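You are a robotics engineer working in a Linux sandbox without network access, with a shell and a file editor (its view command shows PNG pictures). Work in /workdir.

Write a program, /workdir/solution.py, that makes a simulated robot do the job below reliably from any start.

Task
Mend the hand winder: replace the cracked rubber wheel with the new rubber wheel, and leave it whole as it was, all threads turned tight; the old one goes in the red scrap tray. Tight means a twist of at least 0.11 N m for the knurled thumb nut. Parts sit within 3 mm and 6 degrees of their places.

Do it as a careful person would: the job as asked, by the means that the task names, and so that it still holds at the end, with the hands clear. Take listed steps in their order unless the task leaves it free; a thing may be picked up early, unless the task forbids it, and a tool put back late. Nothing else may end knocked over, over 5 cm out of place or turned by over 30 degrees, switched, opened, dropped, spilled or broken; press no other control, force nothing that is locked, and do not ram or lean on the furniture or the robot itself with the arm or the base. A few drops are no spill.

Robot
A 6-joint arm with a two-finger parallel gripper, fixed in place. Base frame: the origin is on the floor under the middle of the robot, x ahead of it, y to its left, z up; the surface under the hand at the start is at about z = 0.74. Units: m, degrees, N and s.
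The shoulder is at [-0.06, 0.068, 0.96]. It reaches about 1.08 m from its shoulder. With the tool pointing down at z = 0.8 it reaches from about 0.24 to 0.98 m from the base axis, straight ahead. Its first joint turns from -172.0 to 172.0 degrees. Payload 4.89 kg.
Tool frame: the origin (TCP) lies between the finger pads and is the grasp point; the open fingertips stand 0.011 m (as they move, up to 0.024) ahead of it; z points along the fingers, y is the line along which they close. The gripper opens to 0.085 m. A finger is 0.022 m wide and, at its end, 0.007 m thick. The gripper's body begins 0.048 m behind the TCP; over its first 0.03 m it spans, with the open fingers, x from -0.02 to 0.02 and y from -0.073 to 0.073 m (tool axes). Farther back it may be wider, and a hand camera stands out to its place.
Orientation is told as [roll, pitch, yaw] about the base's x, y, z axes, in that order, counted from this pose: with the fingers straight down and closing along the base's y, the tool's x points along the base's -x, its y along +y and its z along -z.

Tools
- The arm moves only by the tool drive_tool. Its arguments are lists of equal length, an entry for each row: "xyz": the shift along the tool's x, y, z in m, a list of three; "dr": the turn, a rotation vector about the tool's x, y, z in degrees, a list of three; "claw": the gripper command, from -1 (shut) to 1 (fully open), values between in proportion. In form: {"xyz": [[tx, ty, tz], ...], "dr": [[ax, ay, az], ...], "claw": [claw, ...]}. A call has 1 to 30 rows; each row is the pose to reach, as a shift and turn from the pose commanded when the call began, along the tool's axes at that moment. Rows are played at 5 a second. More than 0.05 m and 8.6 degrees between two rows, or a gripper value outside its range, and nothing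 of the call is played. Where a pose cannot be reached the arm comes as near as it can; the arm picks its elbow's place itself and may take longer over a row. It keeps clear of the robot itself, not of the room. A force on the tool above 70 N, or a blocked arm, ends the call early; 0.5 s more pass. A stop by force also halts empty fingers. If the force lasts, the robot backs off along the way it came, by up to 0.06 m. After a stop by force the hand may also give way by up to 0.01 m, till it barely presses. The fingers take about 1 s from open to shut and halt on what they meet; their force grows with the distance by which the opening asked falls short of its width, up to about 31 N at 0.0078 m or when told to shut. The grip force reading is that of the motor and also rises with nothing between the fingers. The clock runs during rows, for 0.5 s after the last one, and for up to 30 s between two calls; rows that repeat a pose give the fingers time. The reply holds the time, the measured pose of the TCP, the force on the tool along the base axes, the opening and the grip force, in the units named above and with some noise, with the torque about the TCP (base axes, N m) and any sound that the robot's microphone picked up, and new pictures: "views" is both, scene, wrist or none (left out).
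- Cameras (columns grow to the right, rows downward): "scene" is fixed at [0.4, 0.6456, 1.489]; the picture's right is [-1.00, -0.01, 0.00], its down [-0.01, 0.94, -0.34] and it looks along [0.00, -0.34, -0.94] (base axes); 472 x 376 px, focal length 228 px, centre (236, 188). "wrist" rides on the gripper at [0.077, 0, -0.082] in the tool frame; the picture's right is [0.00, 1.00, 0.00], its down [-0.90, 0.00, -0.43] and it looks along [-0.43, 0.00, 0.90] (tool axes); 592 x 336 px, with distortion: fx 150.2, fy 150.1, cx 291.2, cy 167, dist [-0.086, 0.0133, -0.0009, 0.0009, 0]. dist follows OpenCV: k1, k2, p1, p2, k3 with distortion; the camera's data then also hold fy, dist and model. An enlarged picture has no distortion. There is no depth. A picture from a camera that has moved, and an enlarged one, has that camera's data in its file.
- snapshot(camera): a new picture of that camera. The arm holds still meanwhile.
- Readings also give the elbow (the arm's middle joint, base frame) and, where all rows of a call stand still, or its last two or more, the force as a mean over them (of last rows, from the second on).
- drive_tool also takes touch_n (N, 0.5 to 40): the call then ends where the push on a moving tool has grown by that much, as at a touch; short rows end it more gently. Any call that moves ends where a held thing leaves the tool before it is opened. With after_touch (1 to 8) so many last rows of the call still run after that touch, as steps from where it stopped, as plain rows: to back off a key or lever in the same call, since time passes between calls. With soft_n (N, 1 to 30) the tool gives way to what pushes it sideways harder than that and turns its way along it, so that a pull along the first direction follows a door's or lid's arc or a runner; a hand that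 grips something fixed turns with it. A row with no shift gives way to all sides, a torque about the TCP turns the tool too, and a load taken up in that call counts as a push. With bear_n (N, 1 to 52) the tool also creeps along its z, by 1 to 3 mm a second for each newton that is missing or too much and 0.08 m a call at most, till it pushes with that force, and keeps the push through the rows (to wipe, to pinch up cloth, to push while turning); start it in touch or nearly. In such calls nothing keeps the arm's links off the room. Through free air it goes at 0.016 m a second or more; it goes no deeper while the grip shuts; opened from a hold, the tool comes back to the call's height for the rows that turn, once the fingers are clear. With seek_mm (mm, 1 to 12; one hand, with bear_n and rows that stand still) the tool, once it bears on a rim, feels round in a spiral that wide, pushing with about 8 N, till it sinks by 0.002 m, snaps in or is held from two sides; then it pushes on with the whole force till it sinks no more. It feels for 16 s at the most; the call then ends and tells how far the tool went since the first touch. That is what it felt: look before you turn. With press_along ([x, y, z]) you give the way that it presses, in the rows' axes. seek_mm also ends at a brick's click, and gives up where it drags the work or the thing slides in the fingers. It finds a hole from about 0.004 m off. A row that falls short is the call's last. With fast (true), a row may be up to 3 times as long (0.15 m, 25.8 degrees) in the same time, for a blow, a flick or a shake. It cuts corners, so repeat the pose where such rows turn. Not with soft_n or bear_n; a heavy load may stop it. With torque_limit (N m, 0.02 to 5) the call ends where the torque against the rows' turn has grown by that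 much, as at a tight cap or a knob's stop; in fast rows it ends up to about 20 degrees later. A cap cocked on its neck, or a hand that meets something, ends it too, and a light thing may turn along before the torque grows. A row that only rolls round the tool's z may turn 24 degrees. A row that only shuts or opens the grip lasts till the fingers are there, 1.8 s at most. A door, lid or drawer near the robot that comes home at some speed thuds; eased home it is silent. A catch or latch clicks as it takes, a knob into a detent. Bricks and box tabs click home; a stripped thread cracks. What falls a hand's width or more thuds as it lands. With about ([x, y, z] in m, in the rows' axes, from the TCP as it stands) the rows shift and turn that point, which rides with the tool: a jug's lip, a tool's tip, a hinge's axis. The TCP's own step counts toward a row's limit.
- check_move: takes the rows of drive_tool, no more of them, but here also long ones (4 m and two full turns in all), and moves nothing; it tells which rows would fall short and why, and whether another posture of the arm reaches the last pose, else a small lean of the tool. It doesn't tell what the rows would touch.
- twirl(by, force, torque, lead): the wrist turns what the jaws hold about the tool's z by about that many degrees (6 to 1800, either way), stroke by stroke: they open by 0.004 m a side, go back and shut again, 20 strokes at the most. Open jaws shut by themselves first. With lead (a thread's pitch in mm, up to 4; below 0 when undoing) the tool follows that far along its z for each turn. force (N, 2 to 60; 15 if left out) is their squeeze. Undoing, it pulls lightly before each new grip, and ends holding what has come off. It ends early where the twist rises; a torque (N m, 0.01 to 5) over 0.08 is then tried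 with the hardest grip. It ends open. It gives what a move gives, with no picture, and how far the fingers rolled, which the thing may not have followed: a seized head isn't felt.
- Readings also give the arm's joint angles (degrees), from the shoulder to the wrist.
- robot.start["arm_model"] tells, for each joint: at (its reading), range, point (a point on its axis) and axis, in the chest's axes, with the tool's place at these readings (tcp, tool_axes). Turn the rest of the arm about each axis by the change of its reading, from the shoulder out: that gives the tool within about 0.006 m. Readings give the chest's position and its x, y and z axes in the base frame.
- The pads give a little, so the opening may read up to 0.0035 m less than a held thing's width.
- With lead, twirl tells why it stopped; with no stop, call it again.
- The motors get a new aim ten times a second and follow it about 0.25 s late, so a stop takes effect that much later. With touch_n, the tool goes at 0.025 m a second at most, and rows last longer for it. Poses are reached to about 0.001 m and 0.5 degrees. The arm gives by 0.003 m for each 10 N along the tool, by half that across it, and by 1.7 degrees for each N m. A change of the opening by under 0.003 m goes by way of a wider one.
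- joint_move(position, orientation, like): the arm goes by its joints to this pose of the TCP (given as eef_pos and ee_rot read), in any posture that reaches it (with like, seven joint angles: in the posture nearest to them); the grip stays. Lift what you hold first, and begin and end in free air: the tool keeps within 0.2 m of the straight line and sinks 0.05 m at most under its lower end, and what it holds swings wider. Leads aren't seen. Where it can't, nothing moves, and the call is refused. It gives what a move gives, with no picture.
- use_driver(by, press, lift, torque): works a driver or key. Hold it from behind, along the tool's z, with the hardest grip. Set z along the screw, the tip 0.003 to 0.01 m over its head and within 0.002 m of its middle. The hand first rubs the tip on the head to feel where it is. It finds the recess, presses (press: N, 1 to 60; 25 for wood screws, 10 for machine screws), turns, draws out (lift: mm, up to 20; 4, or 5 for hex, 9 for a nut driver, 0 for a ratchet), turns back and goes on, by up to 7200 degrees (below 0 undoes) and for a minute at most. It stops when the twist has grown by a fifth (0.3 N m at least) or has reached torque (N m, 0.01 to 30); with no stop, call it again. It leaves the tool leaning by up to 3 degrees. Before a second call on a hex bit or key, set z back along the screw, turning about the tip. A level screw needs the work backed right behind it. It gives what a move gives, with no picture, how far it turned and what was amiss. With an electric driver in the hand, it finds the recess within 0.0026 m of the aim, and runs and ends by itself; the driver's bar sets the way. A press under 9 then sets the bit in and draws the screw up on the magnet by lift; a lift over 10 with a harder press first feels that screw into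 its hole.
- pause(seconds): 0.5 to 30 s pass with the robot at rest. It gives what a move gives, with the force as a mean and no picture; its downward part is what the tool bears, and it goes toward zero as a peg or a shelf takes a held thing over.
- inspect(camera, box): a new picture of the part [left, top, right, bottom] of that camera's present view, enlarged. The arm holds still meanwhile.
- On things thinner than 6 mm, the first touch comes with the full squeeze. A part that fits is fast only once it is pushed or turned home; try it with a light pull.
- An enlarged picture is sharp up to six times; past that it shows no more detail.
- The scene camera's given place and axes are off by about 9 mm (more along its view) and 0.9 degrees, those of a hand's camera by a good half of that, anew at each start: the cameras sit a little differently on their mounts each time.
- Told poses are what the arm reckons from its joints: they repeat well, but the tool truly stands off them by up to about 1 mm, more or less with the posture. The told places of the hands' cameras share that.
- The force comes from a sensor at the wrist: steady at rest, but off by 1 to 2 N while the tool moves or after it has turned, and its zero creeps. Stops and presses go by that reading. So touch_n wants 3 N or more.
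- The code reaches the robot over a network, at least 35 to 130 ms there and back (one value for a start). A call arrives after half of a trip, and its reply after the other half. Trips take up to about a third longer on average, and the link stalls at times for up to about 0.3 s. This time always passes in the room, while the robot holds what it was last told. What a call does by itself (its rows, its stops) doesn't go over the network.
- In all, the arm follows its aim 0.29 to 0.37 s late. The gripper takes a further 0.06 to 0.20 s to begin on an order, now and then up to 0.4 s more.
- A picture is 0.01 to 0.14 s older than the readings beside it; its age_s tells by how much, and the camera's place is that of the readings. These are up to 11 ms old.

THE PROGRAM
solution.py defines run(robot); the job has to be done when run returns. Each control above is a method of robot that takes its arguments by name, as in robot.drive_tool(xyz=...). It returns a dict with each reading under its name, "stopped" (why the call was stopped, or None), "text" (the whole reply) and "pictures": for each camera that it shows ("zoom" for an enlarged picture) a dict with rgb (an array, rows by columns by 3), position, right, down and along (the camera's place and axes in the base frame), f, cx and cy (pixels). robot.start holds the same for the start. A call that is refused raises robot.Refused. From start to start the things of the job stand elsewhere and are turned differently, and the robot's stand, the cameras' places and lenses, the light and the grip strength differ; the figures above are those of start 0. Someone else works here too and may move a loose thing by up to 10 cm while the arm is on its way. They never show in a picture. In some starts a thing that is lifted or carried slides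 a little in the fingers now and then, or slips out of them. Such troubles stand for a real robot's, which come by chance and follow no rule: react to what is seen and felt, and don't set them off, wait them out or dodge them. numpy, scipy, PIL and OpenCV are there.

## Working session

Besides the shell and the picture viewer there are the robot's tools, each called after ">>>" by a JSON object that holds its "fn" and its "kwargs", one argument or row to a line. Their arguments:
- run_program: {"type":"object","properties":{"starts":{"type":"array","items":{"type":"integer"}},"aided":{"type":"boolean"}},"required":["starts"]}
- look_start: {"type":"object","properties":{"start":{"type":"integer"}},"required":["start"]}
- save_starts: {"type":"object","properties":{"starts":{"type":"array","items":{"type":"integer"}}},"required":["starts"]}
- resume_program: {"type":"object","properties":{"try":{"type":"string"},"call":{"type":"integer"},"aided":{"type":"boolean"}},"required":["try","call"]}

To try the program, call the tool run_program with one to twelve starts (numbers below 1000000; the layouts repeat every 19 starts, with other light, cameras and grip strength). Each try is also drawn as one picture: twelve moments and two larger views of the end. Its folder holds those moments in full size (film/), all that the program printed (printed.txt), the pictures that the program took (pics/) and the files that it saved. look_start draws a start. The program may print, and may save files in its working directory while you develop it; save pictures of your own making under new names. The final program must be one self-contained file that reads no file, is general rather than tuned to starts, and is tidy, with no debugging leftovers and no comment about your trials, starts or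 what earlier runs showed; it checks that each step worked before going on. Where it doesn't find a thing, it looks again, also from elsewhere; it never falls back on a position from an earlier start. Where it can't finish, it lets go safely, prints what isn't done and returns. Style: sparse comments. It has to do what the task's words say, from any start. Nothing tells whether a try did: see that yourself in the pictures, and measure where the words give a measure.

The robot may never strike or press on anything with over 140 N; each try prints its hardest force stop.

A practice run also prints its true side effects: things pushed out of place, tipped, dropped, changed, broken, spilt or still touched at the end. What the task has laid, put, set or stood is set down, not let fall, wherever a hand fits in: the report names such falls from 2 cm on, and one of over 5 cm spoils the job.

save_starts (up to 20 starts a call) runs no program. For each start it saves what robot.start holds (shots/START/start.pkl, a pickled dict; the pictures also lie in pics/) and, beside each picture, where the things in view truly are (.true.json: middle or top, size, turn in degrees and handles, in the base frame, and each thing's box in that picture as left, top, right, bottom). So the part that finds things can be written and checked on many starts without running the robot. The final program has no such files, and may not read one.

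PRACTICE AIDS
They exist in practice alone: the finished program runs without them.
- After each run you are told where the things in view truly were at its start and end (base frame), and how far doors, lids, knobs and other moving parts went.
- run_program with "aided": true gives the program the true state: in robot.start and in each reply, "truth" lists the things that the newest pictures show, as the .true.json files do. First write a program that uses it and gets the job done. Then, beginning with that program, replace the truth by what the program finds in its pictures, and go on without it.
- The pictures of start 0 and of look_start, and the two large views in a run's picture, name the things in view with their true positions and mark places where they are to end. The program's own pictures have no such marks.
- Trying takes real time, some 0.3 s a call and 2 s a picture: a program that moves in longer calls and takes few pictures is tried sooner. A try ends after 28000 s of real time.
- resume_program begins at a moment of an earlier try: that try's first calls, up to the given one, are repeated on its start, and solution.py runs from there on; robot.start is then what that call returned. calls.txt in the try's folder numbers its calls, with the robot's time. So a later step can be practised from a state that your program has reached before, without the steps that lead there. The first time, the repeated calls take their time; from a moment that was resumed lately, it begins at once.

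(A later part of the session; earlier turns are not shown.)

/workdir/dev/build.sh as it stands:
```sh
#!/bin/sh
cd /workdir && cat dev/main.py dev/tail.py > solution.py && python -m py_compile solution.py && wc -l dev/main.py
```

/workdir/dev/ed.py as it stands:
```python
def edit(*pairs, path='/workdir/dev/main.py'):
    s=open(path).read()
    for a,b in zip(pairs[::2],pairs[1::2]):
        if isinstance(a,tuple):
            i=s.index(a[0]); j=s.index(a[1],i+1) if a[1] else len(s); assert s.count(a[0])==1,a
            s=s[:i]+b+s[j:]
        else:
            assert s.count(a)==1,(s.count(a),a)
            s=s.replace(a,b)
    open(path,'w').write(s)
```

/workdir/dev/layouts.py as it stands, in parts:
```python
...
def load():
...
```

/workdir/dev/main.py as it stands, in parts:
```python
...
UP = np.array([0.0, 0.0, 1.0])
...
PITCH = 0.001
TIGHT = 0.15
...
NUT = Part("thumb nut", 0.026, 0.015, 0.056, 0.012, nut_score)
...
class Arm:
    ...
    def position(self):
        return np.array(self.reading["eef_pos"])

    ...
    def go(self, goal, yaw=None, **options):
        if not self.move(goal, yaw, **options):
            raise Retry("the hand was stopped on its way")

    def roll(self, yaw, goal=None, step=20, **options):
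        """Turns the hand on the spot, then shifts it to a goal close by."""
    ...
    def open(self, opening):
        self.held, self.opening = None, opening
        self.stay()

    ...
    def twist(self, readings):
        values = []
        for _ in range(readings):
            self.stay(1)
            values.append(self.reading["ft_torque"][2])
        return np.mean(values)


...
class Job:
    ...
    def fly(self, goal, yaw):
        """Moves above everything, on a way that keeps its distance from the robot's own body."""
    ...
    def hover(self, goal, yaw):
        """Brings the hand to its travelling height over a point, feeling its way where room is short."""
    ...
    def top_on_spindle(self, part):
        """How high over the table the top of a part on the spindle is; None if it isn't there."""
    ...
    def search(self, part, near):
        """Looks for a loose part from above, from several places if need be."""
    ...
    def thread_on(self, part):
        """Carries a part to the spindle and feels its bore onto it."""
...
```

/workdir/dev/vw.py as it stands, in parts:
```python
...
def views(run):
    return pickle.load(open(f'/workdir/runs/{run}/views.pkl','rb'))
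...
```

View /workdir/v/s5003b.png

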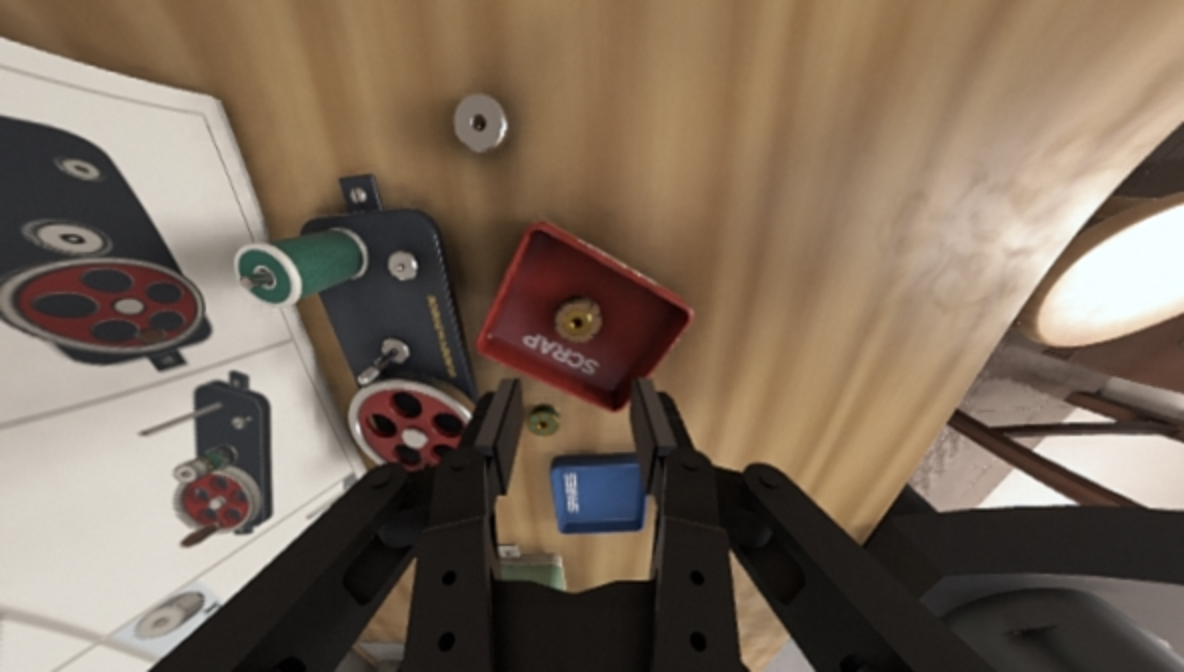

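```bash
cd /workdir; ls runs/032_start5003/pics | grep -v json | tr '\n' ' '; python3 - <<'E'
import pickle,cv2,numpy as np
V=pickle.load(open('runs/032_start5003/views.pkl','rb'))
ims=[]
for c in (159,160):
    im=cv2.imdecode(V[c]['picture']['rgb'],1)[...,::-1]
    s=672/im.shape[0]; ims.append(cv2.resize(im,None,fx=s,fy=s,interpolation=cv2.INTER_CUBIC))
cv2.imwrite('v/s5003b.png',np.hstack(ims))
E
```

```text
000_scene.png 000_wrist.png 002_wrist.png 003_zoom.png 004_zoom.png 005_wrist.png 009_wrist.png 011_zoom.png 015_zoom.png 017_zoom.png 021_zoom.png 030_zoom.png 036_zoom.png 037_wrist.png 038_zoom.png 044_zoom.png 137_zoom.png 143_zoom.png 157_zoom.png 161_zoom.png 170_wrist.png 176_zoom.png 177_wrist.png 182_zoom.png 192_zoom.png 193_wrist.png 194_zoom.png 205_zoom.png 206_wrist.png 207_zoom.png 214_zoom.png 230_zoom.png 234_zoom.png 243_zoom.png 250_zoom.png 254_zoom.png 262_zoom.png 268_zoom.png 272_zoom.png 281_zoom.png 288_zoom.png 294_zoom.png 300_zoom.png 307_zoom.png 313_zoom.png 319_zoom.png 326_zoom.png 332_zoom.png 338_zoom.png 345_zoom.png 351_zoom.png 358_zoom.png 388_zoom.png 389_wrist.png 390_zoom.png 391_wrist.png 
```

View /workdir/v/s5003b.png

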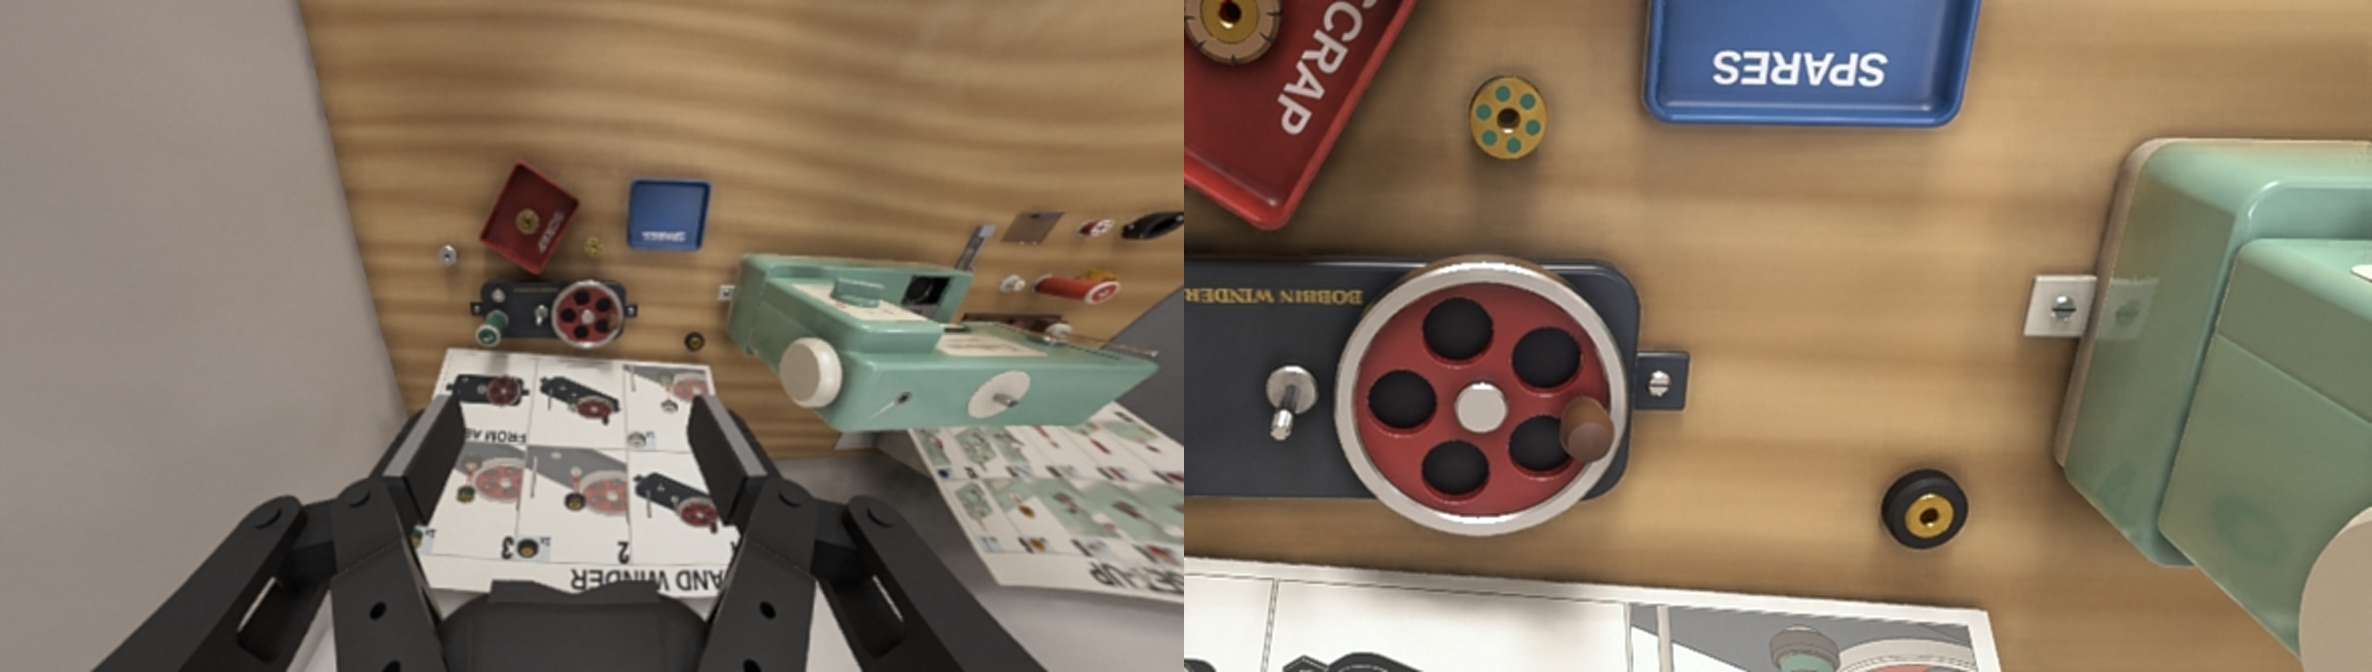

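```bash
cd /workdir; cp dev/main.py dev/main_032.py; cat > /tmp/rel.py <<'E'
import re,glob,numpy as np
pat=re.compile(r'#(\d+) t\d+ n(\d+) \[(.*?)\] \[(.*?)\] F \[(.*?)\] Tz (\S+) w (\S+) ?(.*)')
d=[]
for f in sorted(glob.glob('runs/0[23]*/log.txt')):
    prev=None; top=None
    for l in open(f):
        if l.startswith('= top_on_spindle(thumb'): top=float(l.split()[-1])
        if l.startswith('> thread_on'): top=0.063
        m=pat.search(l)
        if not m: continue
        if prev and "0.35" in prev[1] and float(m[7])>0.033: d.append((prev[0]-float(m[6]),top,f.split('/')[1],m[1]))
        prev=(float(m[6]),m[8])
d.sort(); print(len(d),d[:4],d[-12:],np.std([x[0] for x in d]))
E
python3 /tmp/rel.py
cd dev; python3 - <<'E'
from ed import edit
edit('''            self.fly(goal, yaw)
            arm.go(goal, yaw, **wary)
''','''            self.fly(goal, yaw)
            arm.go(goal, yaw, touch_n=8)
''',
'''        if part not in self.mounted:
            self.thread_on(part)
            arm.roll(self.facing - 87, torque_limit=0.35)
        else:
            self.hover(self.spindle, self.facing + 87)
        for _ in range(30):
            arm.open(part.width + 0.009)
            arm.roll(self.facing + 87)
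''','''        if part not in self.mounted:
            self.thread_on(part)
            arm.roll(self.facing - 87, torque_limit=MOST_TWIST)
        else:
            self.hover(self.spindle, self.facing + 87)
        self.release_nut()
        for _ in range(45):
            arm.roll(self.facing + 87)
''',
'''goal - UP * PITCH / 2, torque_limit=0.35)''','''goal - UP * PITCH / 2, torque_limit=MOST_TWIST)''',
'''            if not runs_free and top > part.seat + 3 * PITCH:
''','''            binds = self.release_nut() > TIGHT
            if binds and top > part.seat + 3 * PITCH:
''',
'''            if not runs_free and self.snug() >= TIGHT:''','''            if (binds or not runs_free) and self.snug() >= TIGHT:''',
'''    def snug(self):
        """Turns the held nut on in small steps, lets go and returns the twist that it bore."""
        arm = self.arm
        arm.open(NUT.width + 0.009)
''','''    def release_nut(self):
        """Lets go and returns the twist that fell away; unlike the reading, it is free of the sensor's offset."""
        loaded = self.arm.reading["ft_torque"][2]
        self.arm.open(NUT.width + 0.009)
        return loaded - self.arm.reading["ft_torque"][2]

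    def snug(self):
        """Turns the nut on in small steps, lets go and returns the twist that it bore."""
        arm = self.arm
''',
'''                break
        arm.open(NUT.width + 0.009)
        return loaded - arm.twist(4)''','''                break
        self.release_nut()
        return loaded - arm.twist(4)''',
'''0.0055), torque_limit=0.8)
            if arm.position[2] > before + 0.0028:
                return
            arm.open(NUT.width + 0.009)
''','''0.0055), torque_limit=MOST_TWIST)
            if arm.position[2] > before + 0.0028:
                return
            self.release_nut()
''',
'''TIGHT = 0.15
''','''TIGHT = 0.15
MOST_TWIST = 0.8
''')
E
cd ..; sh dev/build.sh; diff dev/main_032.py dev/main.py; python3 -c "import ast;ast.parse(open('solution.py').read())"
```

```text
819 [(-0.12000000000000001, 0.05747, '021_start47', '565'), (-0.05, 0.0589, '023_start116', '230'), (-0.05, 0.05892, '031_start169', '230'), (-0.05, 0.05984, '030_start140', '251')] [(0.04000000000000001, 0.06015, '029_start134', '317'), (0.04000000000000001, 0.06154, '023_start112', '223'), (0.04000000000000001, 0.06214, '023_start112', '216'), (0.04000000000000001, 0.063, '023_start122', '202'), (0.04999999999999999, 0.063, '021_start62', '391'), (0.05, 0.06017, '022_start101', '240'), (0.05, 0.06039, '022_start110', '208'), (0.05, 0.0622, '020_start67', '329'), (0.05, 0.063, '021_start63', '547'), (0.05, 0.063, '022_start107', '208'), (0.05, 0.063, '032_start5011', '187'), (0.05000000000000002, 0.05981, '021_start47', '535')] 0.018582082183135756
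1236 dev/main.py
35a36
> MOST_TWIST = 0.8
656c657
<             arm.go(goal, yaw, **wary)
---
>             arm.go(goal, yaw, touch_n=8)
963c964
<             arm.roll(self.facing + 87, self.on_spindle(top + NUT.hold + 0.0055), torque_limit=0.8)
---
>             arm.roll(self.facing + 87, self.on_spindle(top + NUT.hold + 0.0055), torque_limit=MOST_TWIST)
966c967
<             arm.open(NUT.width + 0.009)
---
>             self.release_nut()
1116a1118,1123
>     def release_nut(self):
>         """Lets go and returns the twist that fell away; unlike the reading, it is free of the sensor's offset."""
>         loaded = self.arm.reading["ft_torque"][2]
>         self.arm.open(NUT.width + 0.009)
>         return loaded - self.arm.reading["ft_torque"][2]
> 
1118c1125
<         """Turns the held nut on in small steps, lets go and returns the twist that it bore."""
---
>         """Turns the nut on in small steps, lets go and returns the twist that it bore."""
1120d1126
<         arm.open(NUT.width + 0.009)
1132c1138
<         arm.open(NUT.width + 0.009)
---
>         self.release_nut()
1139c1145
<             arm.roll(self.facing - 87, torque_limit=0.35)
---
>             arm.roll(self.facing - 87, torque_limit=MOST_TWIST)
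1142,1143c1148,1149
<         for _ in range(30):
<             arm.open(part.width + 0.009)
---
>         self.release_nut()
>         for _ in range(45):
1153c1159
<                 runs_free = arm.roll(self.facing - 87, goal - UP * PITCH / 2, torque_limit=0.35)
---
>                 runs_free = arm.roll(self.facing - 87, goal - UP * PITCH / 2, torque_limit=MOST_TWIST)
1156c1162,1163
<             if not runs_free and top > part.seat + 3 * PITCH:
---
>             binds = self.release_nut() > TIGHT
>             if binds and top > part.seat + 3 * PITCH:
1160c1167
<             if not runs_free and self.snug() >= TIGHT:
---
>             if (binds or not runs_free) and self.snug() >= TIGHT:
```

>>> {"fn": "run_program", "kwargs": {
  "starts": [5005,103,122,5013,5014,5015,5016,5017,5018,5019,5020,5021]
}}

```text
start 5005: the program ran to its end; ended at 544 s after 338 calls; force stops 0; side effects: none; picture: runs/033_start5005/film.png
truly, at the start (base frame, m): new rubber wheel middle [0.103, 0.678, 0.746], turned 140.0 degrees; brass bobbin middle [0.284, 0.667, 0.775], turned 0.0 degrees; knurled thumb nut middle [0.284, 0.667, 0.788], turned 0.0 degrees; red scrap tray top [0.414, 0.532, 0.744], turned 180.0 degrees; green pattern dial middle [-0.037, 0.585, 0.896], turned to -60.0 degrees (shut -60.0, open 60.0); cream lifter lever middle [-0.162, 0.626, 0.893], turned to 0.0 degrees (shut 0.0, open 55.0); blue spares tray middle [0.119, 0.532, 0.748], turned 0.0 degrees; winder crank middle [0.216, 0.667, 0.764], turned to 0.0 degrees (shut 0.0, open 360.0); winder leaflet middle [0.231, 0.872, 0.873], turned 0.0 degrees; winder reel middle [0.35, 0.681, 0.779], turned 180.0 degrees
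truly, at the end (base frame, m): knurled thumb nut middle [0.284, 0.667, 0.789], turned 102.0 degrees; cracked rubber wheel middle [0.416, 0.534, 0.75], turned -65.0 degrees; red scrap tray top [0.414, 0.532, 0.744], turned 180.0 degrees; winder crank middle [0.216, 0.667, 0.764], turned to 0.0 degrees (shut 0.0, open 360.0); winder reel middle [0.35, 0.681, 0.779], turned 180.0 degrees; green pattern dial middle [-0.037, 0.585, 0.896], turned to -60.0 degrees (shut -60.0, open 60.0); blue spares tray middle [0.119, 0.532, 0.748], turned 0.0 degrees; red scrap tray middle [0.414, 0.532, 0.752], turned 0.0 degrees; winder leaflet middle [0.231, 0.872, 0.873], turned 0.0 degrees
truly, parts that move: green pattern dial turns from -60 (shut) to 60 (open) degrees: -60 at the start, -60 to -60 on the way, -60 at the end; cream lifter lever turns from 0 (shut) to 55 (open) degrees: 0 at the start, 0 to 0 on the way, 0 at the end; winder crank turns from 0 (shut) to 360 (open) degrees: 0 at the start, 0 to 0 on the way, 0 at the end
The winder is mended.

start 103: the program ran to its end; ended at 544 s after 336 calls; force stops 0; side effects: none; picture: runs/033_start103/film.png
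truly, at the start (base frame, m): new rubber wheel middle [0.103, 0.678, 0.746], turned 140.0 degrees; knurled thumb nut middle [0.284, 0.667, 0.788], turned 0.0 degrees; red scrap tray top [0.414, 0.532, 0.744], turned 180.0 degrees; green pattern dial middle [-0.037, 0.585, 0.896], turned to -60.0 degrees (shut -60.0, open 60.0); blue spares tray middle [0.119, 0.532, 0.748], turned 0.0 degrees; cream lifter lever middle [-0.162, 0.626, 0.893], turned to 0.0 degrees (shut 0.0, open 55.0); winder crank middle [0.216, 0.667, 0.764], turned to 0.0 degrees (shut 0.0, open 360.0)
truly, at the end (base frame, m): knurled thumb nut middle [0.284, 0.667, 0.789], turned 99.0 degrees; cracked rubber wheel middle [0.416, 0.534, 0.75], turned -65.0 degrees; red scrap tray top [0.414, 0.532, 0.744], turned -180.0 degrees; winder crank middle [0.216, 0.667, 0.764], turned to 0.0 degrees (shut 0.0, open 360.0); winder reel middle [0.35, 0.681, 0.779], turned -180.0 degrees; green pattern dial middle [-0.037, 0.585, 0.896], turned to -60.0 degrees (shut -60.0, open 60.0); blue spares tray middle [0.119, 0.532, 0.748], turned 0.0 degrees; red scrap tray middle [0.414, 0.532, 0.752], turned 0.0 degrees; winder leaflet middle [0.231, 0.872, 0.873], turned 0.0 degrees
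truly, parts that move: green pattern dial turns from -60 (shut) to 60 (open) degrees: -60 at the start, -60 to -60 on the way, -60 at the end; cream lifter lever turns from 0 (shut) to 55 (open) degrees: 0 at the start, 0 to 0 on the way, 0 at the end; winder crank turns from 0 (shut) to 360 (open) degrees: 0 at the start, 0 to 0 on the way, 0 at the end
The winder is mended.

start 122: the program ran to its end; ended at 490 s after 287 calls; force stops 0; side effects: none; picture: runs/033_start122/film.png
truly, at the start (base frame, m): new rubber wheel middle [0.103, 0.678, 0.746], turned 140.0 degrees; knurled thumb nut middle [0.284, 0.667, 0.788], turned 0.0 degrees; red scrap tray top [0.414, 0.532, 0.744], turned 180.0 degrees; green pattern dial middle [-0.037, 0.585, 0.896], turned to -60.0 degrees (shut -60.0, open 60.0); blue spares tray middle [0.119, 0.532, 0.748], turned 0.0 degrees; winder crank middle [0.216, 0.667, 0.764], turned to 0.0 degrees (shut 0.0, open 360.0); winder reel middle [0.35, 0.681, 0.779], turned 180.0 degrees; red scrap tray middle [0.414, 0.532, 0.752], turned 0.0 degrees; winder leaflet middle [0.231, 0.872, 0.873], turned 0.0 degrees
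truly, at the end (base frame, m): knurled thumb nut middle [0.284, 0.667, 0.789], turned 101.0 degrees; cracked rubber wheel middle [0.417, 0.534, 0.75], turned -65.0 degrees; red scrap tray top [0.414, 0.532, 0.744], turned 180.0 degrees; winder crank middle [0.216, 0.667, 0.764], turned to 0.0 degrees (shut 0.0, open 360.0); winder reel middle [0.35, 0.681, 0.779], turned 180.0 degrees; green pattern dial middle [-0.037, 0.585, 0.896], turned to -60.0 degrees (shut -60.0, open 60.0); blue spares tray middle [0.119, 0.532, 0.748], turned 0.0 degrees; red scrap tray middle [0.414, 0.532, 0.752], turned 0.0 degrees; winder leaflet middle [0.231, 0.872, 0.873], turned 0.0 degrees
truly, parts that move: green pattern dial turns from -60 (shut) to 60 (open) degrees: -60 at the start, -60 to -60 on the way, -60 at the end; winder crank turns from 0 (shut) to 360 (open) degrees: 0 at the start, 0 to 0 on the way, 0 at the end; cream lifter lever turns from 0 (shut) to 55 (open) degrees: 0 at the start, 0 to 0 on the way, 0 at the end
The winder is mended.

start 5013: the program ran to its end; ended at 525 s after 318 calls; force stops 0; side effects: none; picture: runs/033_start5013/film.png
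truly, at the start (base frame, m): new rubber wheel middle [0.458, 0.503, 0.746], turned 115.0 degrees; brass bobbin middle [0.434, 0.667, 0.775], turned 0.0 degrees; knurled thumb nut middle [0.434, 0.667, 0.788], turned 0.0 degrees; cracked rubber wheel middle [0.434, 0.667, 0.763], turned 0.0 degrees; red scrap tray top [0.564, 0.532, 0.744], turned 180.0 degrees; red scrap tray middle [0.564, 0.532, 0.752], turned 0.0 degrees; winder reel middle [0.5, 0.681, 0.779], turned -180.0 degrees
truly, at the end (base frame, m): knurled thumb nut middle [0.434, 0.667, 0.788], turned 95.0 degrees; cracked rubber wheel middle [0.569, 0.534, 0.75], turned -80.0 degrees; red scrap tray top [0.564, 0.532, 0.744], turned -180.0 degrees; winder crank middle [0.366, 0.667, 0.764], turned to 0.0 degrees (shut 0.0, open 360.0); green pattern dial middle [0.113, 0.585, 0.896], turned to -60.0 degrees (shut -60.0, open 60.0); winder reel middle [0.5, 0.681, 0.779], turned -180.0 degrees; blue spares tray middle [0.269, 0.532, 0.748], turned 0.0 degrees; winder leaflet middle [0.405, 0.863, 0.873], turned 0.0 degrees; red scrap tray middle [0.564, 0.532, 0.752], turned 0.0 degrees; cream lifter lever middle [-0.012, 0.626, 0.893], turned to 0.0 degrees (shut 0.0, open 55.0)
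truly, parts that move: winder crank turns from 0 (shut) to 360 (open) degrees: 0 at the start, 0 to 0 on the way, 0 at the end; green pattern dial turns from -60 (shut) to 60 (open) degrees: -60 at the start, -60 to -60 on the way, -60 at the end; cream lifter lever turns from 0 (shut) to 55 (open) degrees: 0 at the start, 0 to 0 on the way, 0 at the end
Trying again: the fingers missed the bobbin.
The winder is mended.

start 5014: the program ran to its end; ended at 549 s after 300 calls; force stops 0; side effects: none; picture: runs/033_start5014/film.png
truly, at the start (base frame, m): new rubber wheel middle [0.31, 0.678, 0.746], turned 86.0 degrees; brass bobbin middle [0.334, 0.617, 0.775], turned 0.0 degrees; knurled thumb nut middle [0.334, 0.617, 0.788], turned 0.0 degrees; cracked rubber wheel middle [0.334, 0.617, 0.763], turned 0.0 degrees; red scrap tray top [0.464, 0.482, 0.744], turned 180.0 degrees
truly, at the end (base frame, m): knurled thumb nut middle [0.334, 0.617, 0.789], turned -81.0 degrees; cracked rubber wheel middle [0.467, 0.484, 0.75], turned -80.0 degrees; red scrap tray top [0.464, 0.482, 0.744], turned 180.0 degrees; winder crank middle [0.266, 0.617, 0.764], turned to 0.0 degrees (shut 0.0, open 360.0); winder reel middle [0.4, 0.631, 0.779], turned 180.0 degrees; green pattern dial middle [0.013, 0.535, 0.896], turned to -60.0 degrees (shut -60.0, open 60.0); blue spares tray middle [0.169, 0.482, 0.748], turned 0.0 degrees; red scrap tray middle [0.464, 0.482, 0.752], turned 0.0 degrees; winder leaflet middle [0.338, 0.824, 0.873], turned 1.0 degrees
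truly, parts that move: winder crank turns from 0 (shut) to 360 (open) degrees: 0 at the start, 0 to 0 on the way, 0 at the end; green pattern dial turns from -60 (shut) to 60 (open) degrees: -60 at the start, -60 to -60 on the way, -60 at the end; cream lifter lever turns from 0 (shut) to 55 (open) degrees: 0 at the start, 0 to 0 on the way, 0 at the end
The winder is mended.

start 5015: the program ran to its end; ended at 506 s after 297 calls; force stops 0; side effects: none; picture: runs/033_start5015/film.png
truly, at the start (base frame, m): red scrap tray top [0.438, 0.49, 0.744], turned 2.0 degrees; red trip lever middle [-0.056, 0.633, 0.872], slid to 0.0 (shut 0.0, open 0.036); green pattern dial middle [0.163, 0.535, 0.896], turned to -60.0 degrees (shut -60.0, open 60.0)
truly, at the end (base frame, m): new rubber wheel middle [0.484, 0.617, 0.763], turned 85.0 degrees; brass bobbin middle [0.484, 0.617, 0.775], turned -7.0 degrees; knurled thumb nut middle [0.484, 0.617, 0.789], turned 94.0 degrees; cracked rubber wheel middle [0.438, 0.49, 0.75], turned -66.0 degrees; red scrap tray top [0.438, 0.49, 0.744], turned 2.0 degrees; green pattern dial middle [0.163, 0.535, 0.896], turned to -60.0 degrees (shut -60.0, open 60.0); winder crank middle [0.416, 0.617, 0.764], turned to 0.0 degrees (shut 0.0, open 360.0); red scrap tray middle [0.438, 0.49, 0.752], turned -178.0 degrees; winder reel middle [0.55, 0.631, 0.779], turned 180.0 degrees; blue spares tray middle [0.319, 0.482, 0.748], turned 0.0 degrees; winder leaflet middle [0.511, 0.807, 0.873], turned -4.0 degrees; cream lifter lever middle [0.038, 0.576, 0.893], turned to 0.0 degrees (shut 0.0, open 55.0)
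truly, parts that move: red trip lever slides from 0 (shut) to 36 (open) mm: 0 at the start, 0 to 0 on the way, 0 at the end; green pattern dial turns from -60 (shut) to 60 (open) degrees: -60 at the start, -60 to -60 on the way, -60 at the end; cream lifter lever turns from 0 (shut) to 55 (open) degrees: 0 at the start, 0 to 0 on the way, 0 at the end; winder crank turns from 0 (shut) to 360 (open) degrees: 0 at the start, 0 to 0 on the way, 0 at the end; spare machine foot holder slides from 0 (shut) to 9 (open) mm: 0 at the start, 0 to 0 on the way, 0 at the end
The winder is mended.

start 5016: the program ran to its end; ended at 560 s after 286 calls; force stops 0; side effects: none; picture: runs/033_start5016/film.png
truly, at the start (base frame, m): new rubber wheel middle [0.386, 0.558, 0.746], turned -47.0 degrees; brass bobbin middle [0.534, 0.617, 0.775], turned 0.0 degrees; knurled thumb nut middle [0.534, 0.617, 0.788], turned 0.0 degrees; cracked rubber wheel middle [0.534, 0.617, 0.763], turned 0.0 degrees; red scrap tray top [0.503, 0.5, 0.744], turned -82.0 degrees; red scrap tray middle [0.503, 0.5, 0.752], turned 98.0 degrees; blue spares tray middle [0.369, 0.482, 0.748], turned 0.0 degrees; green pattern dial middle [0.213, 0.535, 0.896], turned to -60.0 degrees (shut -60.0, open 60.0)
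truly, at the end (base frame, m): new rubber wheel middle [0.534, 0.617, 0.763], turned -117.0 degrees; brass bobbin middle [0.534, 0.617, 0.775], turned 9.0 degrees; knurled thumb nut middle [0.534, 0.617, 0.789], turned -83.0 degrees; cracked rubber wheel middle [0.505, 0.503, 0.75], turned 0.0 degrees; red scrap tray top [0.503, 0.5, 0.744], turned -82.0 degrees; green pattern dial middle [0.213, 0.535, 0.896], turned to -60.0 degrees (shut -60.0, open 60.0); winder crank middle [0.466, 0.617, 0.764], turned to 0.0 degrees (shut 0.0, open 360.0); red scrap tray middle [0.503, 0.5, 0.752], turned 98.0 degrees; winder reel middle [0.6, 0.631, 0.779], turned -180.0 degrees; blue spares tray middle [0.369, 0.482, 0.748], turned 0.0 degrees; winder leaflet middle [0.526, 0.797, 0.873], turned -8.0 degrees; cream lifter lever middle [0.088, 0.576, 0.893], turned to 0.0 degrees (shut 0.0, open 55.0)
truly, parts that move: green pattern dial turns from -60 (shut) to 60 (open) degrees: -60 at the start, -60 to -60 on the way, -60 at the end; winder crank turns from 0 (shut) to 360 (open) degrees: 0 at the start, 0 to 0 on the way, 0 at the end; cream lifter lever turns from 0 (shut) to 55 (open) degrees: 0 at the start, 0 to 0 on the way, 0 at the end
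The winder is mended.

start 5017: the program ran to its end; ended at 501 s after 296 calls; force stops 0; side effects: none; picture: runs/033_start5017/film.png
truly, at the start (base frame, m): new rubber wheel middle [0.538, -0.258, 0.746], turned 124.0 degrees; brass bobbin middle [0.717, -0.334, 0.775], turned -90.0 degrees; knurled thumb nut middle [0.717, -0.334, 0.788], turned -90.0 degrees; cracked rubber wheel middle [0.717, -0.334, 0.763], turned -90.0 degrees; red scrap tray top [0.602, -0.361, 0.744], turned -26.0 degrees; green pattern dial middle [0.635, -0.013, 0.896], turned to -60.0 degrees (shut -60.0, open 60.0); cream lifter lever middle [0.676, 0.112, 0.893], turned to 0.0 degrees (shut 0.0, open 55.0); spare machine foot holder middle [0.703, 0.182, 0.854], slid to 0.0 (shut 0.0, open 0.009); red trip lever middle [0.733, 0.207, 0.872], slid to 0.0 (shut 0.0, open 0.036); blue spares tray middle [0.582, -0.169, 0.748], turned -90.0 degrees; winder crank middle [0.717, -0.266, 0.764], turned to 0.0 degrees (shut 0.0, open 360.0)
truly, at the end (base frame, m): new rubber wheel middle [0.717, -0.334, 0.763], turned 135.0 degrees; brass bobbin middle [0.717, -0.334, 0.775], turned -90.0 degrees; knurled thumb nut middle [0.717, -0.334, 0.788], turned -66.0 degrees; cracked rubber wheel middle [0.605, -0.363, 0.75], turned -101.0 degrees; red scrap tray top [0.602, -0.361, 0.744], turned -26.0 degrees; winder crank middle [0.717, -0.266, 0.764], turned to 0.0 degrees (shut 0.0, open 360.0); green pattern dial middle [0.635, -0.013, 0.896], turned to -60.0 degrees (shut -60.0, open 60.0); winder reel middle [0.731, -0.4, 0.779], turned 90.0 degrees; red scrap tray middle [0.602, -0.361, 0.752], turned 154.0 degrees; blue spares tray middle [0.582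, -0.169, 0.748], turned -90.0 degrees; winder leaflet middle [0.912, -0.291, 0.873], turned -86.0 degrees; cream lifter lever middle [0.676, 0.112, 0.893], turned to 0.0 degrees (shut 0.0, open 55.0)
truly, parts that move: green pattern dial turns from -60 (shut) to 60 (open) degrees: -60 at the start, -60 to -60 on the way, -60 at the end; cream lifter lever turns from 0 (shut) to 55 (open) degrees: 0 at the start, 0 to 0 on the way, 0 at the end; spare machine foot holder slides from 0 (shut) to 9 (open) mm: 0 at the start, 0 to 0 on the way, 0 at the end; red trip lever slides from 0 (shut) to 36 (open) mm: 0 at the start, 0 to 0 on the way, 0 at the end; winder crank turns from 0 (shut) to 360 (open) degrees: 0 at the start, 0 to 0 on the way, 0 at the end
The winder is mended.

start 5018: the program ran to its end; ended at 650 s after 369 calls; force stops 0; side effects: none; picture: runs/033_start5018/film.png
truly, at the start (base frame, m): new rubber wheel middle [0.487, 0.534, 0.746], turned -27.0 degrees; brass bobbin middle [0.534, 0.617, 0.775], turned 0.0 degrees; knurled thumb nut middle [0.534, 0.617, 0.788], turned 0.0 degrees; cracked rubber wheel middle [0.534, 0.617, 0.763], turned 0.0 degrees; red scrap tray top [0.664, 0.482, 0.744], turned 180.0 degrees
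truly, at the end (base frame, m): knurled thumb nut middle [0.534, 0.617, 0.789], turned -147.0 degrees; cracked rubber wheel middle [0.667, 0.483, 0.75], turned -80.0 degrees; red scrap tray top [0.664, 0.482, 0.744], turned -180.0 degrees; green pattern dial middle [0.213, 0.535, 0.896], turned to -60.0 degrees (shut -60.0, open 60.0); winder crank middle [0.466, 0.617, 0.764], turned to 0.0 degrees (shut 0.0, open 360.0); winder reel middle [0.6, 0.631, 0.779], turned -180.0 degrees; blue spares tray middle [0.369, 0.482, 0.748], turned 0.0 degrees; winder leaflet middle [0.514, 0.806, 0.873], turned -3.0 degrees; red scrap tray middle [0.664, 0.482, 0.752], turned 0.0 degrees; cream lifter lever middle [0.088, 0.576, 0.893], turned to 0.0 degrees (shut 0.0, open 55.0)
truly, parts that move: winder crank turns from 0 (shut) to 360 (open) degrees: 0 at the start, 0 to 0 on the way, 0 at the end; green pattern dial turns from -60 (shut) to 60 (open) degrees: -60 at the start, -60 to -60 on the way, -60 at the end; cream lifter lever turns from 0 (shut) to 55 (open) degrees: 0 at the start, 0 to 0 on the way, 0 at the end
Trying again: the thumb nut left the fingers.
The winder is mended.

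start 5019: the program ran to its end; ended at 631 s after 345 calls; force stops 0; side effects: none; picture: runs/033_start5019/film.png
truly, at the start (base frame, m): new rubber wheel middle [0.38, 0.353, 0.746], turned -57.0 degrees; brass bobbin middle [0.584, 0.667, 0.775], turned 0.0 degrees; knurled thumb nut middle [0.584, 0.667, 0.788], turned 0.0 degrees; red scrap tray top [0.714, 0.532, 0.744], turned 180.0 degrees; green pattern dial middle [0.263, 0.585, 0.896], turned to -60.0 degrees (shut -60.0, open 60.0); cream lifter lever middle [0.138, 0.626, 0.893], turned to 0.0 degrees (shut 0.0, open 55.0); spare machine foot holder middle [0.068, 0.653, 0.854], slid to 0.0 (shut 0.0, open 0.009); blue spares tray middle [0.419, 0.532, 0.748], turned 0.0 degrees
truly, at the end (base frame, m): knurled thumb nut middle [0.584, 0.667, 0.788], turned -179.0 degrees; cracked rubber wheel middle [0.719, 0.534, 0.75], turned -79.0 degrees; red scrap tray top [0.714, 0.532, 0.744], turned 180.0 degrees; green pattern dial middle [0.263, 0.585, 0.896], turned to -60.0 degrees (shut -60.0, open 60.0); winder crank middle [0.516, 0.667, 0.764], turned to 0.0 degrees (shut 0.0, open 360.0); winder reel middle [0.65, 0.681, 0.779], turned -180.0 degrees; blue spares tray middle [0.419, 0.532, 0.748], turned 0.0 degrees; winder leaflet middle [0.61, 0.855, 0.873], turned 6.0 degrees; red scrap tray middle [0.714, 0.532, 0.752], turned 0.0 degrees; cream lifter lever middle [0.138, 0.626, 0.893], turned to 0.0 degrees (shut 0.0, open 55.0)
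truly, parts that move: green pattern dial turns from -60 (shut) to 60 (open) degrees: -60 at the start, -60 to -60 on the way, -60 at the end; cream lifter lever turns from 0 (shut) to 55 (open) degrees: 0 at the start, 0 to 0 on the way, 0 at the end; spare machine foot holder slides from 0 (shut) to 9 (open) mm: 0 at the start, 0 to 0 on the way, 0 at the end; winder crank turns from 0 (shut) to 360 (open) degrees: 0 at the start, 0 to 0 on the way, 0 at the end
Trying again: the thumb nut did not go onto the spindle.
The winder is mended.

start 5020: the program ran to its end; ended at 560 s after 320 calls; force stops 0; side effects: none; picture: runs/033_start5020/film.png
truly, at the start (base frame, m): new rubber wheel middle [0.459, 0.42, 0.746], turned -160.0 degrees; red scrap tray top [0.664, 0.482, 0.744], turned 180.0 degrees; cream lifter lever middle [0.088, 0.576, 0.893], turned to 0.0 degrees (shut 0.0, open 55.0); red trip lever middle [-0.006, 0.633, 0.872], slid to 0.0 (shut 0.0, open 0.036); green pattern dial middle [0.213, 0.535, 0.896], turned to -60.0 degrees (shut -60.0, open 60.0)
truly, at the end (base frame, m): knurled thumb nut middle [0.534, 0.617, 0.788], turned 94.0 degrees; cracked rubber wheel middle [0.666, 0.484, 0.75], turned -80.0 degrees; red scrap tray top [0.664, 0.482, 0.744], turned 180.0 degrees; green pattern dial middle [0.213, 0.535, 0.896], turned to -60.0 degrees (shut -60.0, open 60.0); winder crank middle [0.466, 0.617, 0.764], turned to 0.0 degrees (shut 0.0, open 360.0); winder reel middle [0.6, 0.631, 0.779], turned 180.0 degrees; winder leaflet middle [0.515, 0.767, 0.873], turned 0.0 degrees; blue spares tray middle [0.369, 0.482, 0.748], turned 0.0 degrees; red scrap tray middle [0.664, 0.482, 0.752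], turned 0.0 degrees; cream lifter lever middle [0.088, 0.576, 0.893], turned to 0.0 degrees (shut 0.0, open 55.0)
truly, parts that move: cream lifter lever turns from 0 (shut) to 55 (open) degrees: 0 at the start, 0 to 0 on the way, 0 at the end; red trip lever slides from 0 (shut) to 36 (open) mm: 0 at the start, 0 to 0 on the way, 0 at the end; green pattern dial turns from -60 (shut) to 60 (open) degrees: -60 at the start, -60 to -60 on the way, -60 at the end; winder crank turns from 0 (shut) to 360 (open) degrees: 0 at the start, 0 to 0 on the way, 0 at the end
The winder is mended.

start 5021: the program ran to its end; ended at 535 s after 296 calls; force stops 0; side effects: none; picture: runs/033_start5021/film.png
truly, at the start (base frame, m): new rubber wheel middle [0.292, 0.522, 0.75], turned 115.0 degrees; knurled thumb nut middle [0.484, 0.617, 0.788], turned 0.0 degrees; red scrap tray top [0.465, 0.48, 0.744], turned -126.0 degrees; green pattern dial middle [0.163, 0.535, 0.896], turned to -60.0 degrees (shut -60.0, open 60.0); cream lifter lever middle [0.038, 0.576, 0.893], turned to 0.0 degrees (shut 0.0, open 55.0); blue spares tray middle [0.267, 0.509, 0.748], turned 8.0 degrees
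truly, at the end (base frame, m): knurled thumb nut middle [0.484, 0.617, 0.789], turned 102.0 degrees; cracked rubber wheel middle [0.465, 0.482, 0.75], turned -21.0 degrees; red scrap tray top [0.465, 0.48, 0.744], turned -126.0 degrees; green pattern dial middle [0.163, 0.535, 0.896], turned to -60.0 degrees (shut -60.0, open 60.0); winder crank middle [0.416, 0.617, 0.764], turned to 0.0 degrees (shut 0.0, open 360.0); winder reel middle [0.55, 0.631, 0.779], turned -180.0 degrees; red scrap tray middle [0.465, 0.48, 0.752], turned 54.0 degrees; winder leaflet middle [0.441, 0.788, 0.873], turned -7.0 degrees; blue spares tray middle [0.268, 0.51, 0.748], turned 8.0 degrees; cream lifter lever middle [0.038, 0.576, 0.893], turned to 0.0 degrees (shut 0.0, open 55.0)
truly, parts that move: green pattern dial turns from -60 (shut) to 60 (open) degrees: -60 at the start, -60 to -60 on the way, -60 at the end; cream lifter lever turns from 0 (shut) to 55 (open) degrees: 0 at the start, 0 to 0 on the way, 0 at the end; winder crank turns from 0 (shut) to 360 (open) degrees: 0 at the start, 0 to 0 on the way, 0 at the end
The winder is mended.
```

```bash
cd /workdir; python3 dev/sm.py 033; grep -n -B32 'did not go onto' runs/033_start5019/log.txt | grep -v 'grasp_for\|> hover\|> approach' | cut -c1-200 | head -40; echo; grep -n -B8 -A1 'left the fingers' runs/033_start5018/log.txt | cut -c1-200 | head -12
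```

```text
103 L8 search 2 0 twist ['0.015', '0.0175', '0.19'] top ['0.05634'] minscore [0.72, 0.88, 0.64, 0.78] tilt {} []
122 L8 search 2 0 twist ['0.1875'] top ['0.05629'] minscore [0.74, 0.87, 0.6, 0.79] tilt {} []
5005 L8 search 2 0 twist ['0.0125', '0.025', '0.1525'] top ['0.05667'] minscore [0.68, 0.86, 0.64, 0.78] tilt {} []
5013 L16 search 3 0 twist ['0.17'] top ['0.05718'] minscore [0.69, 0.87, 0.58, 0.77] tilt {} []
5014 L17 search 2 0 twist ['0.19'] top ['0.05602'] minscore [0.67, 0.88, 0.57, 0.78] tilt {} []
5015 L18 search 2 0 twist ['0.1825'] top ['0.05685'] minscore [0.73, 0.87, 0.62, 0.78] tilt {} []
5016 L0 search 2 0 twist ['0.1975'] top ['0.056'] minscore [0.7, 0.87, 0.61, 0.77] tilt {} []
5017 L1 search 2 0 twist ['0.2175'] top ['0.05626'] minscore [0.76, 0.88, 0.7, 0.8] tilt {} []
5018 L2 search 4 0 twist ['0.2025'] top ['0.0565'] minscore [0.7, 0.86, 0.58, 0.72] tilt {} []
5019 L3 search 3 0 twist ['0.22'] top ['0.0559'] minscore [0.7, 0.89, 0.63, 0.77] tilt {} []
5020 L4 search 2 0 twist ['0.215'] top ['0.05576'] minscore [0.75, 0.89, 0.64, 0.78] tilt {} []
5021 L5 search 2 0 twist ['0.2'] top ['0.05609'] minscore [0.7, 0.87, 0.58, 0.75] tilt {} []
364-= detect(view203, thumb nut, [0.5851, 0.571, 0.7552], 0.045, 0.0004) -> (0.7993, [0.5852, 0.5708, 0.7552])
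365-= look_at(thumb nut) -> True
366-   #204 t382 n19 [0.5851, 0.5713, 0.7674] [0.0, 0.1, -179.4] F [-0.6, 0.1, 0.1] Tz 0.02 w 0.0397 {'touch_n': 5}   
367-   #205 t384 n2 [0.5851, 0.5713, 0.7675] [0.0, 0.1, -179.4] F [-0.6, -0.2, 0.5] Tz 0.02 w 0.0264    
368-   #206 t384 n1 [0.5851, 0.5713, 0.7675] [0.0, 0.1, -179.4] F [-0.5, 0.0, 0.7] Tz 0.03 w 0.0264    
369-   #207 t386 n4 [0.5849, 0.5713, 0.7951] [0.1, -0.3, -179.4] F [-0.3, 0.1, -1.0] Tz -0.01 w 0.0264    
371-   #208 t387 n3 [0.585, 0.5713, 0.7949] [0.1, -0.3, 177.5] F [0.3, -0.3, -0.9] Tz 0.01 w 0.0264    
372-   #209 t393 n8 [0.5842, 0.6666, 0.8322] [0.0, 0.1, 177.5] F [0.2, -0.3, 0.3] Tz -0.01 w 0.0261 {'touch_n': 8}   
373-> offset_in_hand(thumb nut)
374-= detect(view210, thumb nut, [0.5842, 0.6666, 0.8202], 0.026) -> (0.7254, [0.5849, 0.6666, 0.8202])
375-= detect(view210, thumb nut, [0.5842, 0.6666, 0.8202], 0.026) -> (0.6929, [0.5844, 0.6668, 0.8202])
376-= detect(view210, thumb nut, [0.5842, 0.6666, 0.8202], 0.026) -> (0.482, [0.5841, 0.6666, 0.8202])
377-= offset_in_hand(thumb nut) -> ([0.0007, 0.0, -0.0], True)
378-   #211 t394 n4 [0.584, 0.6675, 0.821] [0.0, 0.1, 177.5] F [-0.4, 0.5, -0.6] Tz 0.02 w 0.0261 {'touch_n': 4}   
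379-   #212 t400 n3 [0.5846, 0.667, 0.8163] [-0.2, 0.0, 177.4] F [0.6, 1.2, 0.2] Tz 0.0 w 0.0261 {'bear_n': 5, 'seek_mm': 4} stopped in row 3: it sank and bears again, or is held from two sides;   
380-   #213 t401 n3 [0.5847, 0.667, 0.8324] [-0.2, 0.0, 177.5] F [-0.3, 0.3, -1.0] Tz 0.02 w 0.0261    
381-> set_aside(thumb nut)
386-   #214 t404 n8 [0.5841, 0.571, 0.7956] [0.3, -0.2, 177.4] F [0.2, 0.8, -0.8] Tz 0.04 w 0.0261    
387-> lay(thumb nut, [0.5843, 0.5711, 0.7552], 0.04)
388-> lower(thumb nut, [0.5843, 0.5711, 0.7552], 0.04)
389-   #215 t405 n6 [0.5839, 0.5707, 0.7753] [-0.3, 0.0, 177.4] F [-0.1, -0.2, 0.2] Tz 0.0 w 0.0261 {'touch_n': 4}   
390-   #216 t408 n16 [0.584, 0.5709, 0.7703] [0.1, 0.2, 177.4] F [0.3, 0.4, 0.1] Tz -0.01 w 0.0261 {'touch_n': 3} stopped in row 9: the force on the tool changed by as much as was aske  
391-   #217 t409 n2 [0.584, 0.5709, 0.7703] [0.2, 0.2, 177.4] F [0.3, -0.2, 0.1] Tz -0.01 w 0.04    
392-   #218 t411 n8 [0.5843, 0.571, 0.8522] [0.1, 0.2, 177.4] F [0.1, 0.6, -0.9] Tz -0.03 w 0.04    
393-> look_at(thumb nut)
394-= detect(view219, thumb nut, [0.5843, 0.5711, 0.7552], 0.045, 0.0004) -> (0.8029, [0.5843, 0.5706, 0.7552])
395-= look_at(thumb nut) -> True
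396:! thread_on(thumb nut) Retry('the thumb nut did not go onto the spindle')
397:! screw_on(thumb nut) Retry('the thumb nut did not go onto the spindle')

324-= detect(view179, thumb nut, [0.5505, 0.5213, 0.7551], 0.045, 0.0004) -> (0.8331, [0.5502, 0.521, 0.7551])
325-= look_at(thumb nut) -> True
326-   #180 t341 n19 [0.5506, 0.521, 0.7669] [0.1, 0.2, -179.4] F [-0.1, -0.1, 0.2] Tz 0.02 w 0.0405 {'touch_n': 5}   
327-   #181 t343 n2 [0.5506, 0.521, 0.7669] [-0.1, -0.1, -179.4] F [0.1, -0.3, 0.1] Tz 0.01 w 0.0261    
328-   #182 t344 n1 [0.5506, 0.521, 0.7669] [-0.1, -0.1, -179.4] F [0.2, -0.1, 0.3] Tz 0.01 w 0.0261    
329-   #183 t345 n4 [0.5504, 0.521, 0.7946] [-0.1, -0.1, -179.4] F [-0.1, -0.3, -0.9] Tz -0.01 w 0.0261    
330-> hover([0.5337, 0.6171, 0.7401], 177.7)
331-   #184 t348 n8 [0.5339, 0.6169, 0.8321] [0.2, 0.0, 177.9] F [-0.1, -0.7, -0.3] Tz 0.0 w 0.0177  stopped in row 8: the held thing left the tool; the commanded pose is   
332:! hover([0.5337, 0.6171, 0.7401], 177.7) Retry('the thumb nut left the fingers')
333:! thread_on(thumb nut) Retry('the thumb nut left the fingers')
334:! screw_on(thumb nut) Retry('the thumb nut left the fingers')
335-> recover(thumb nut)
```

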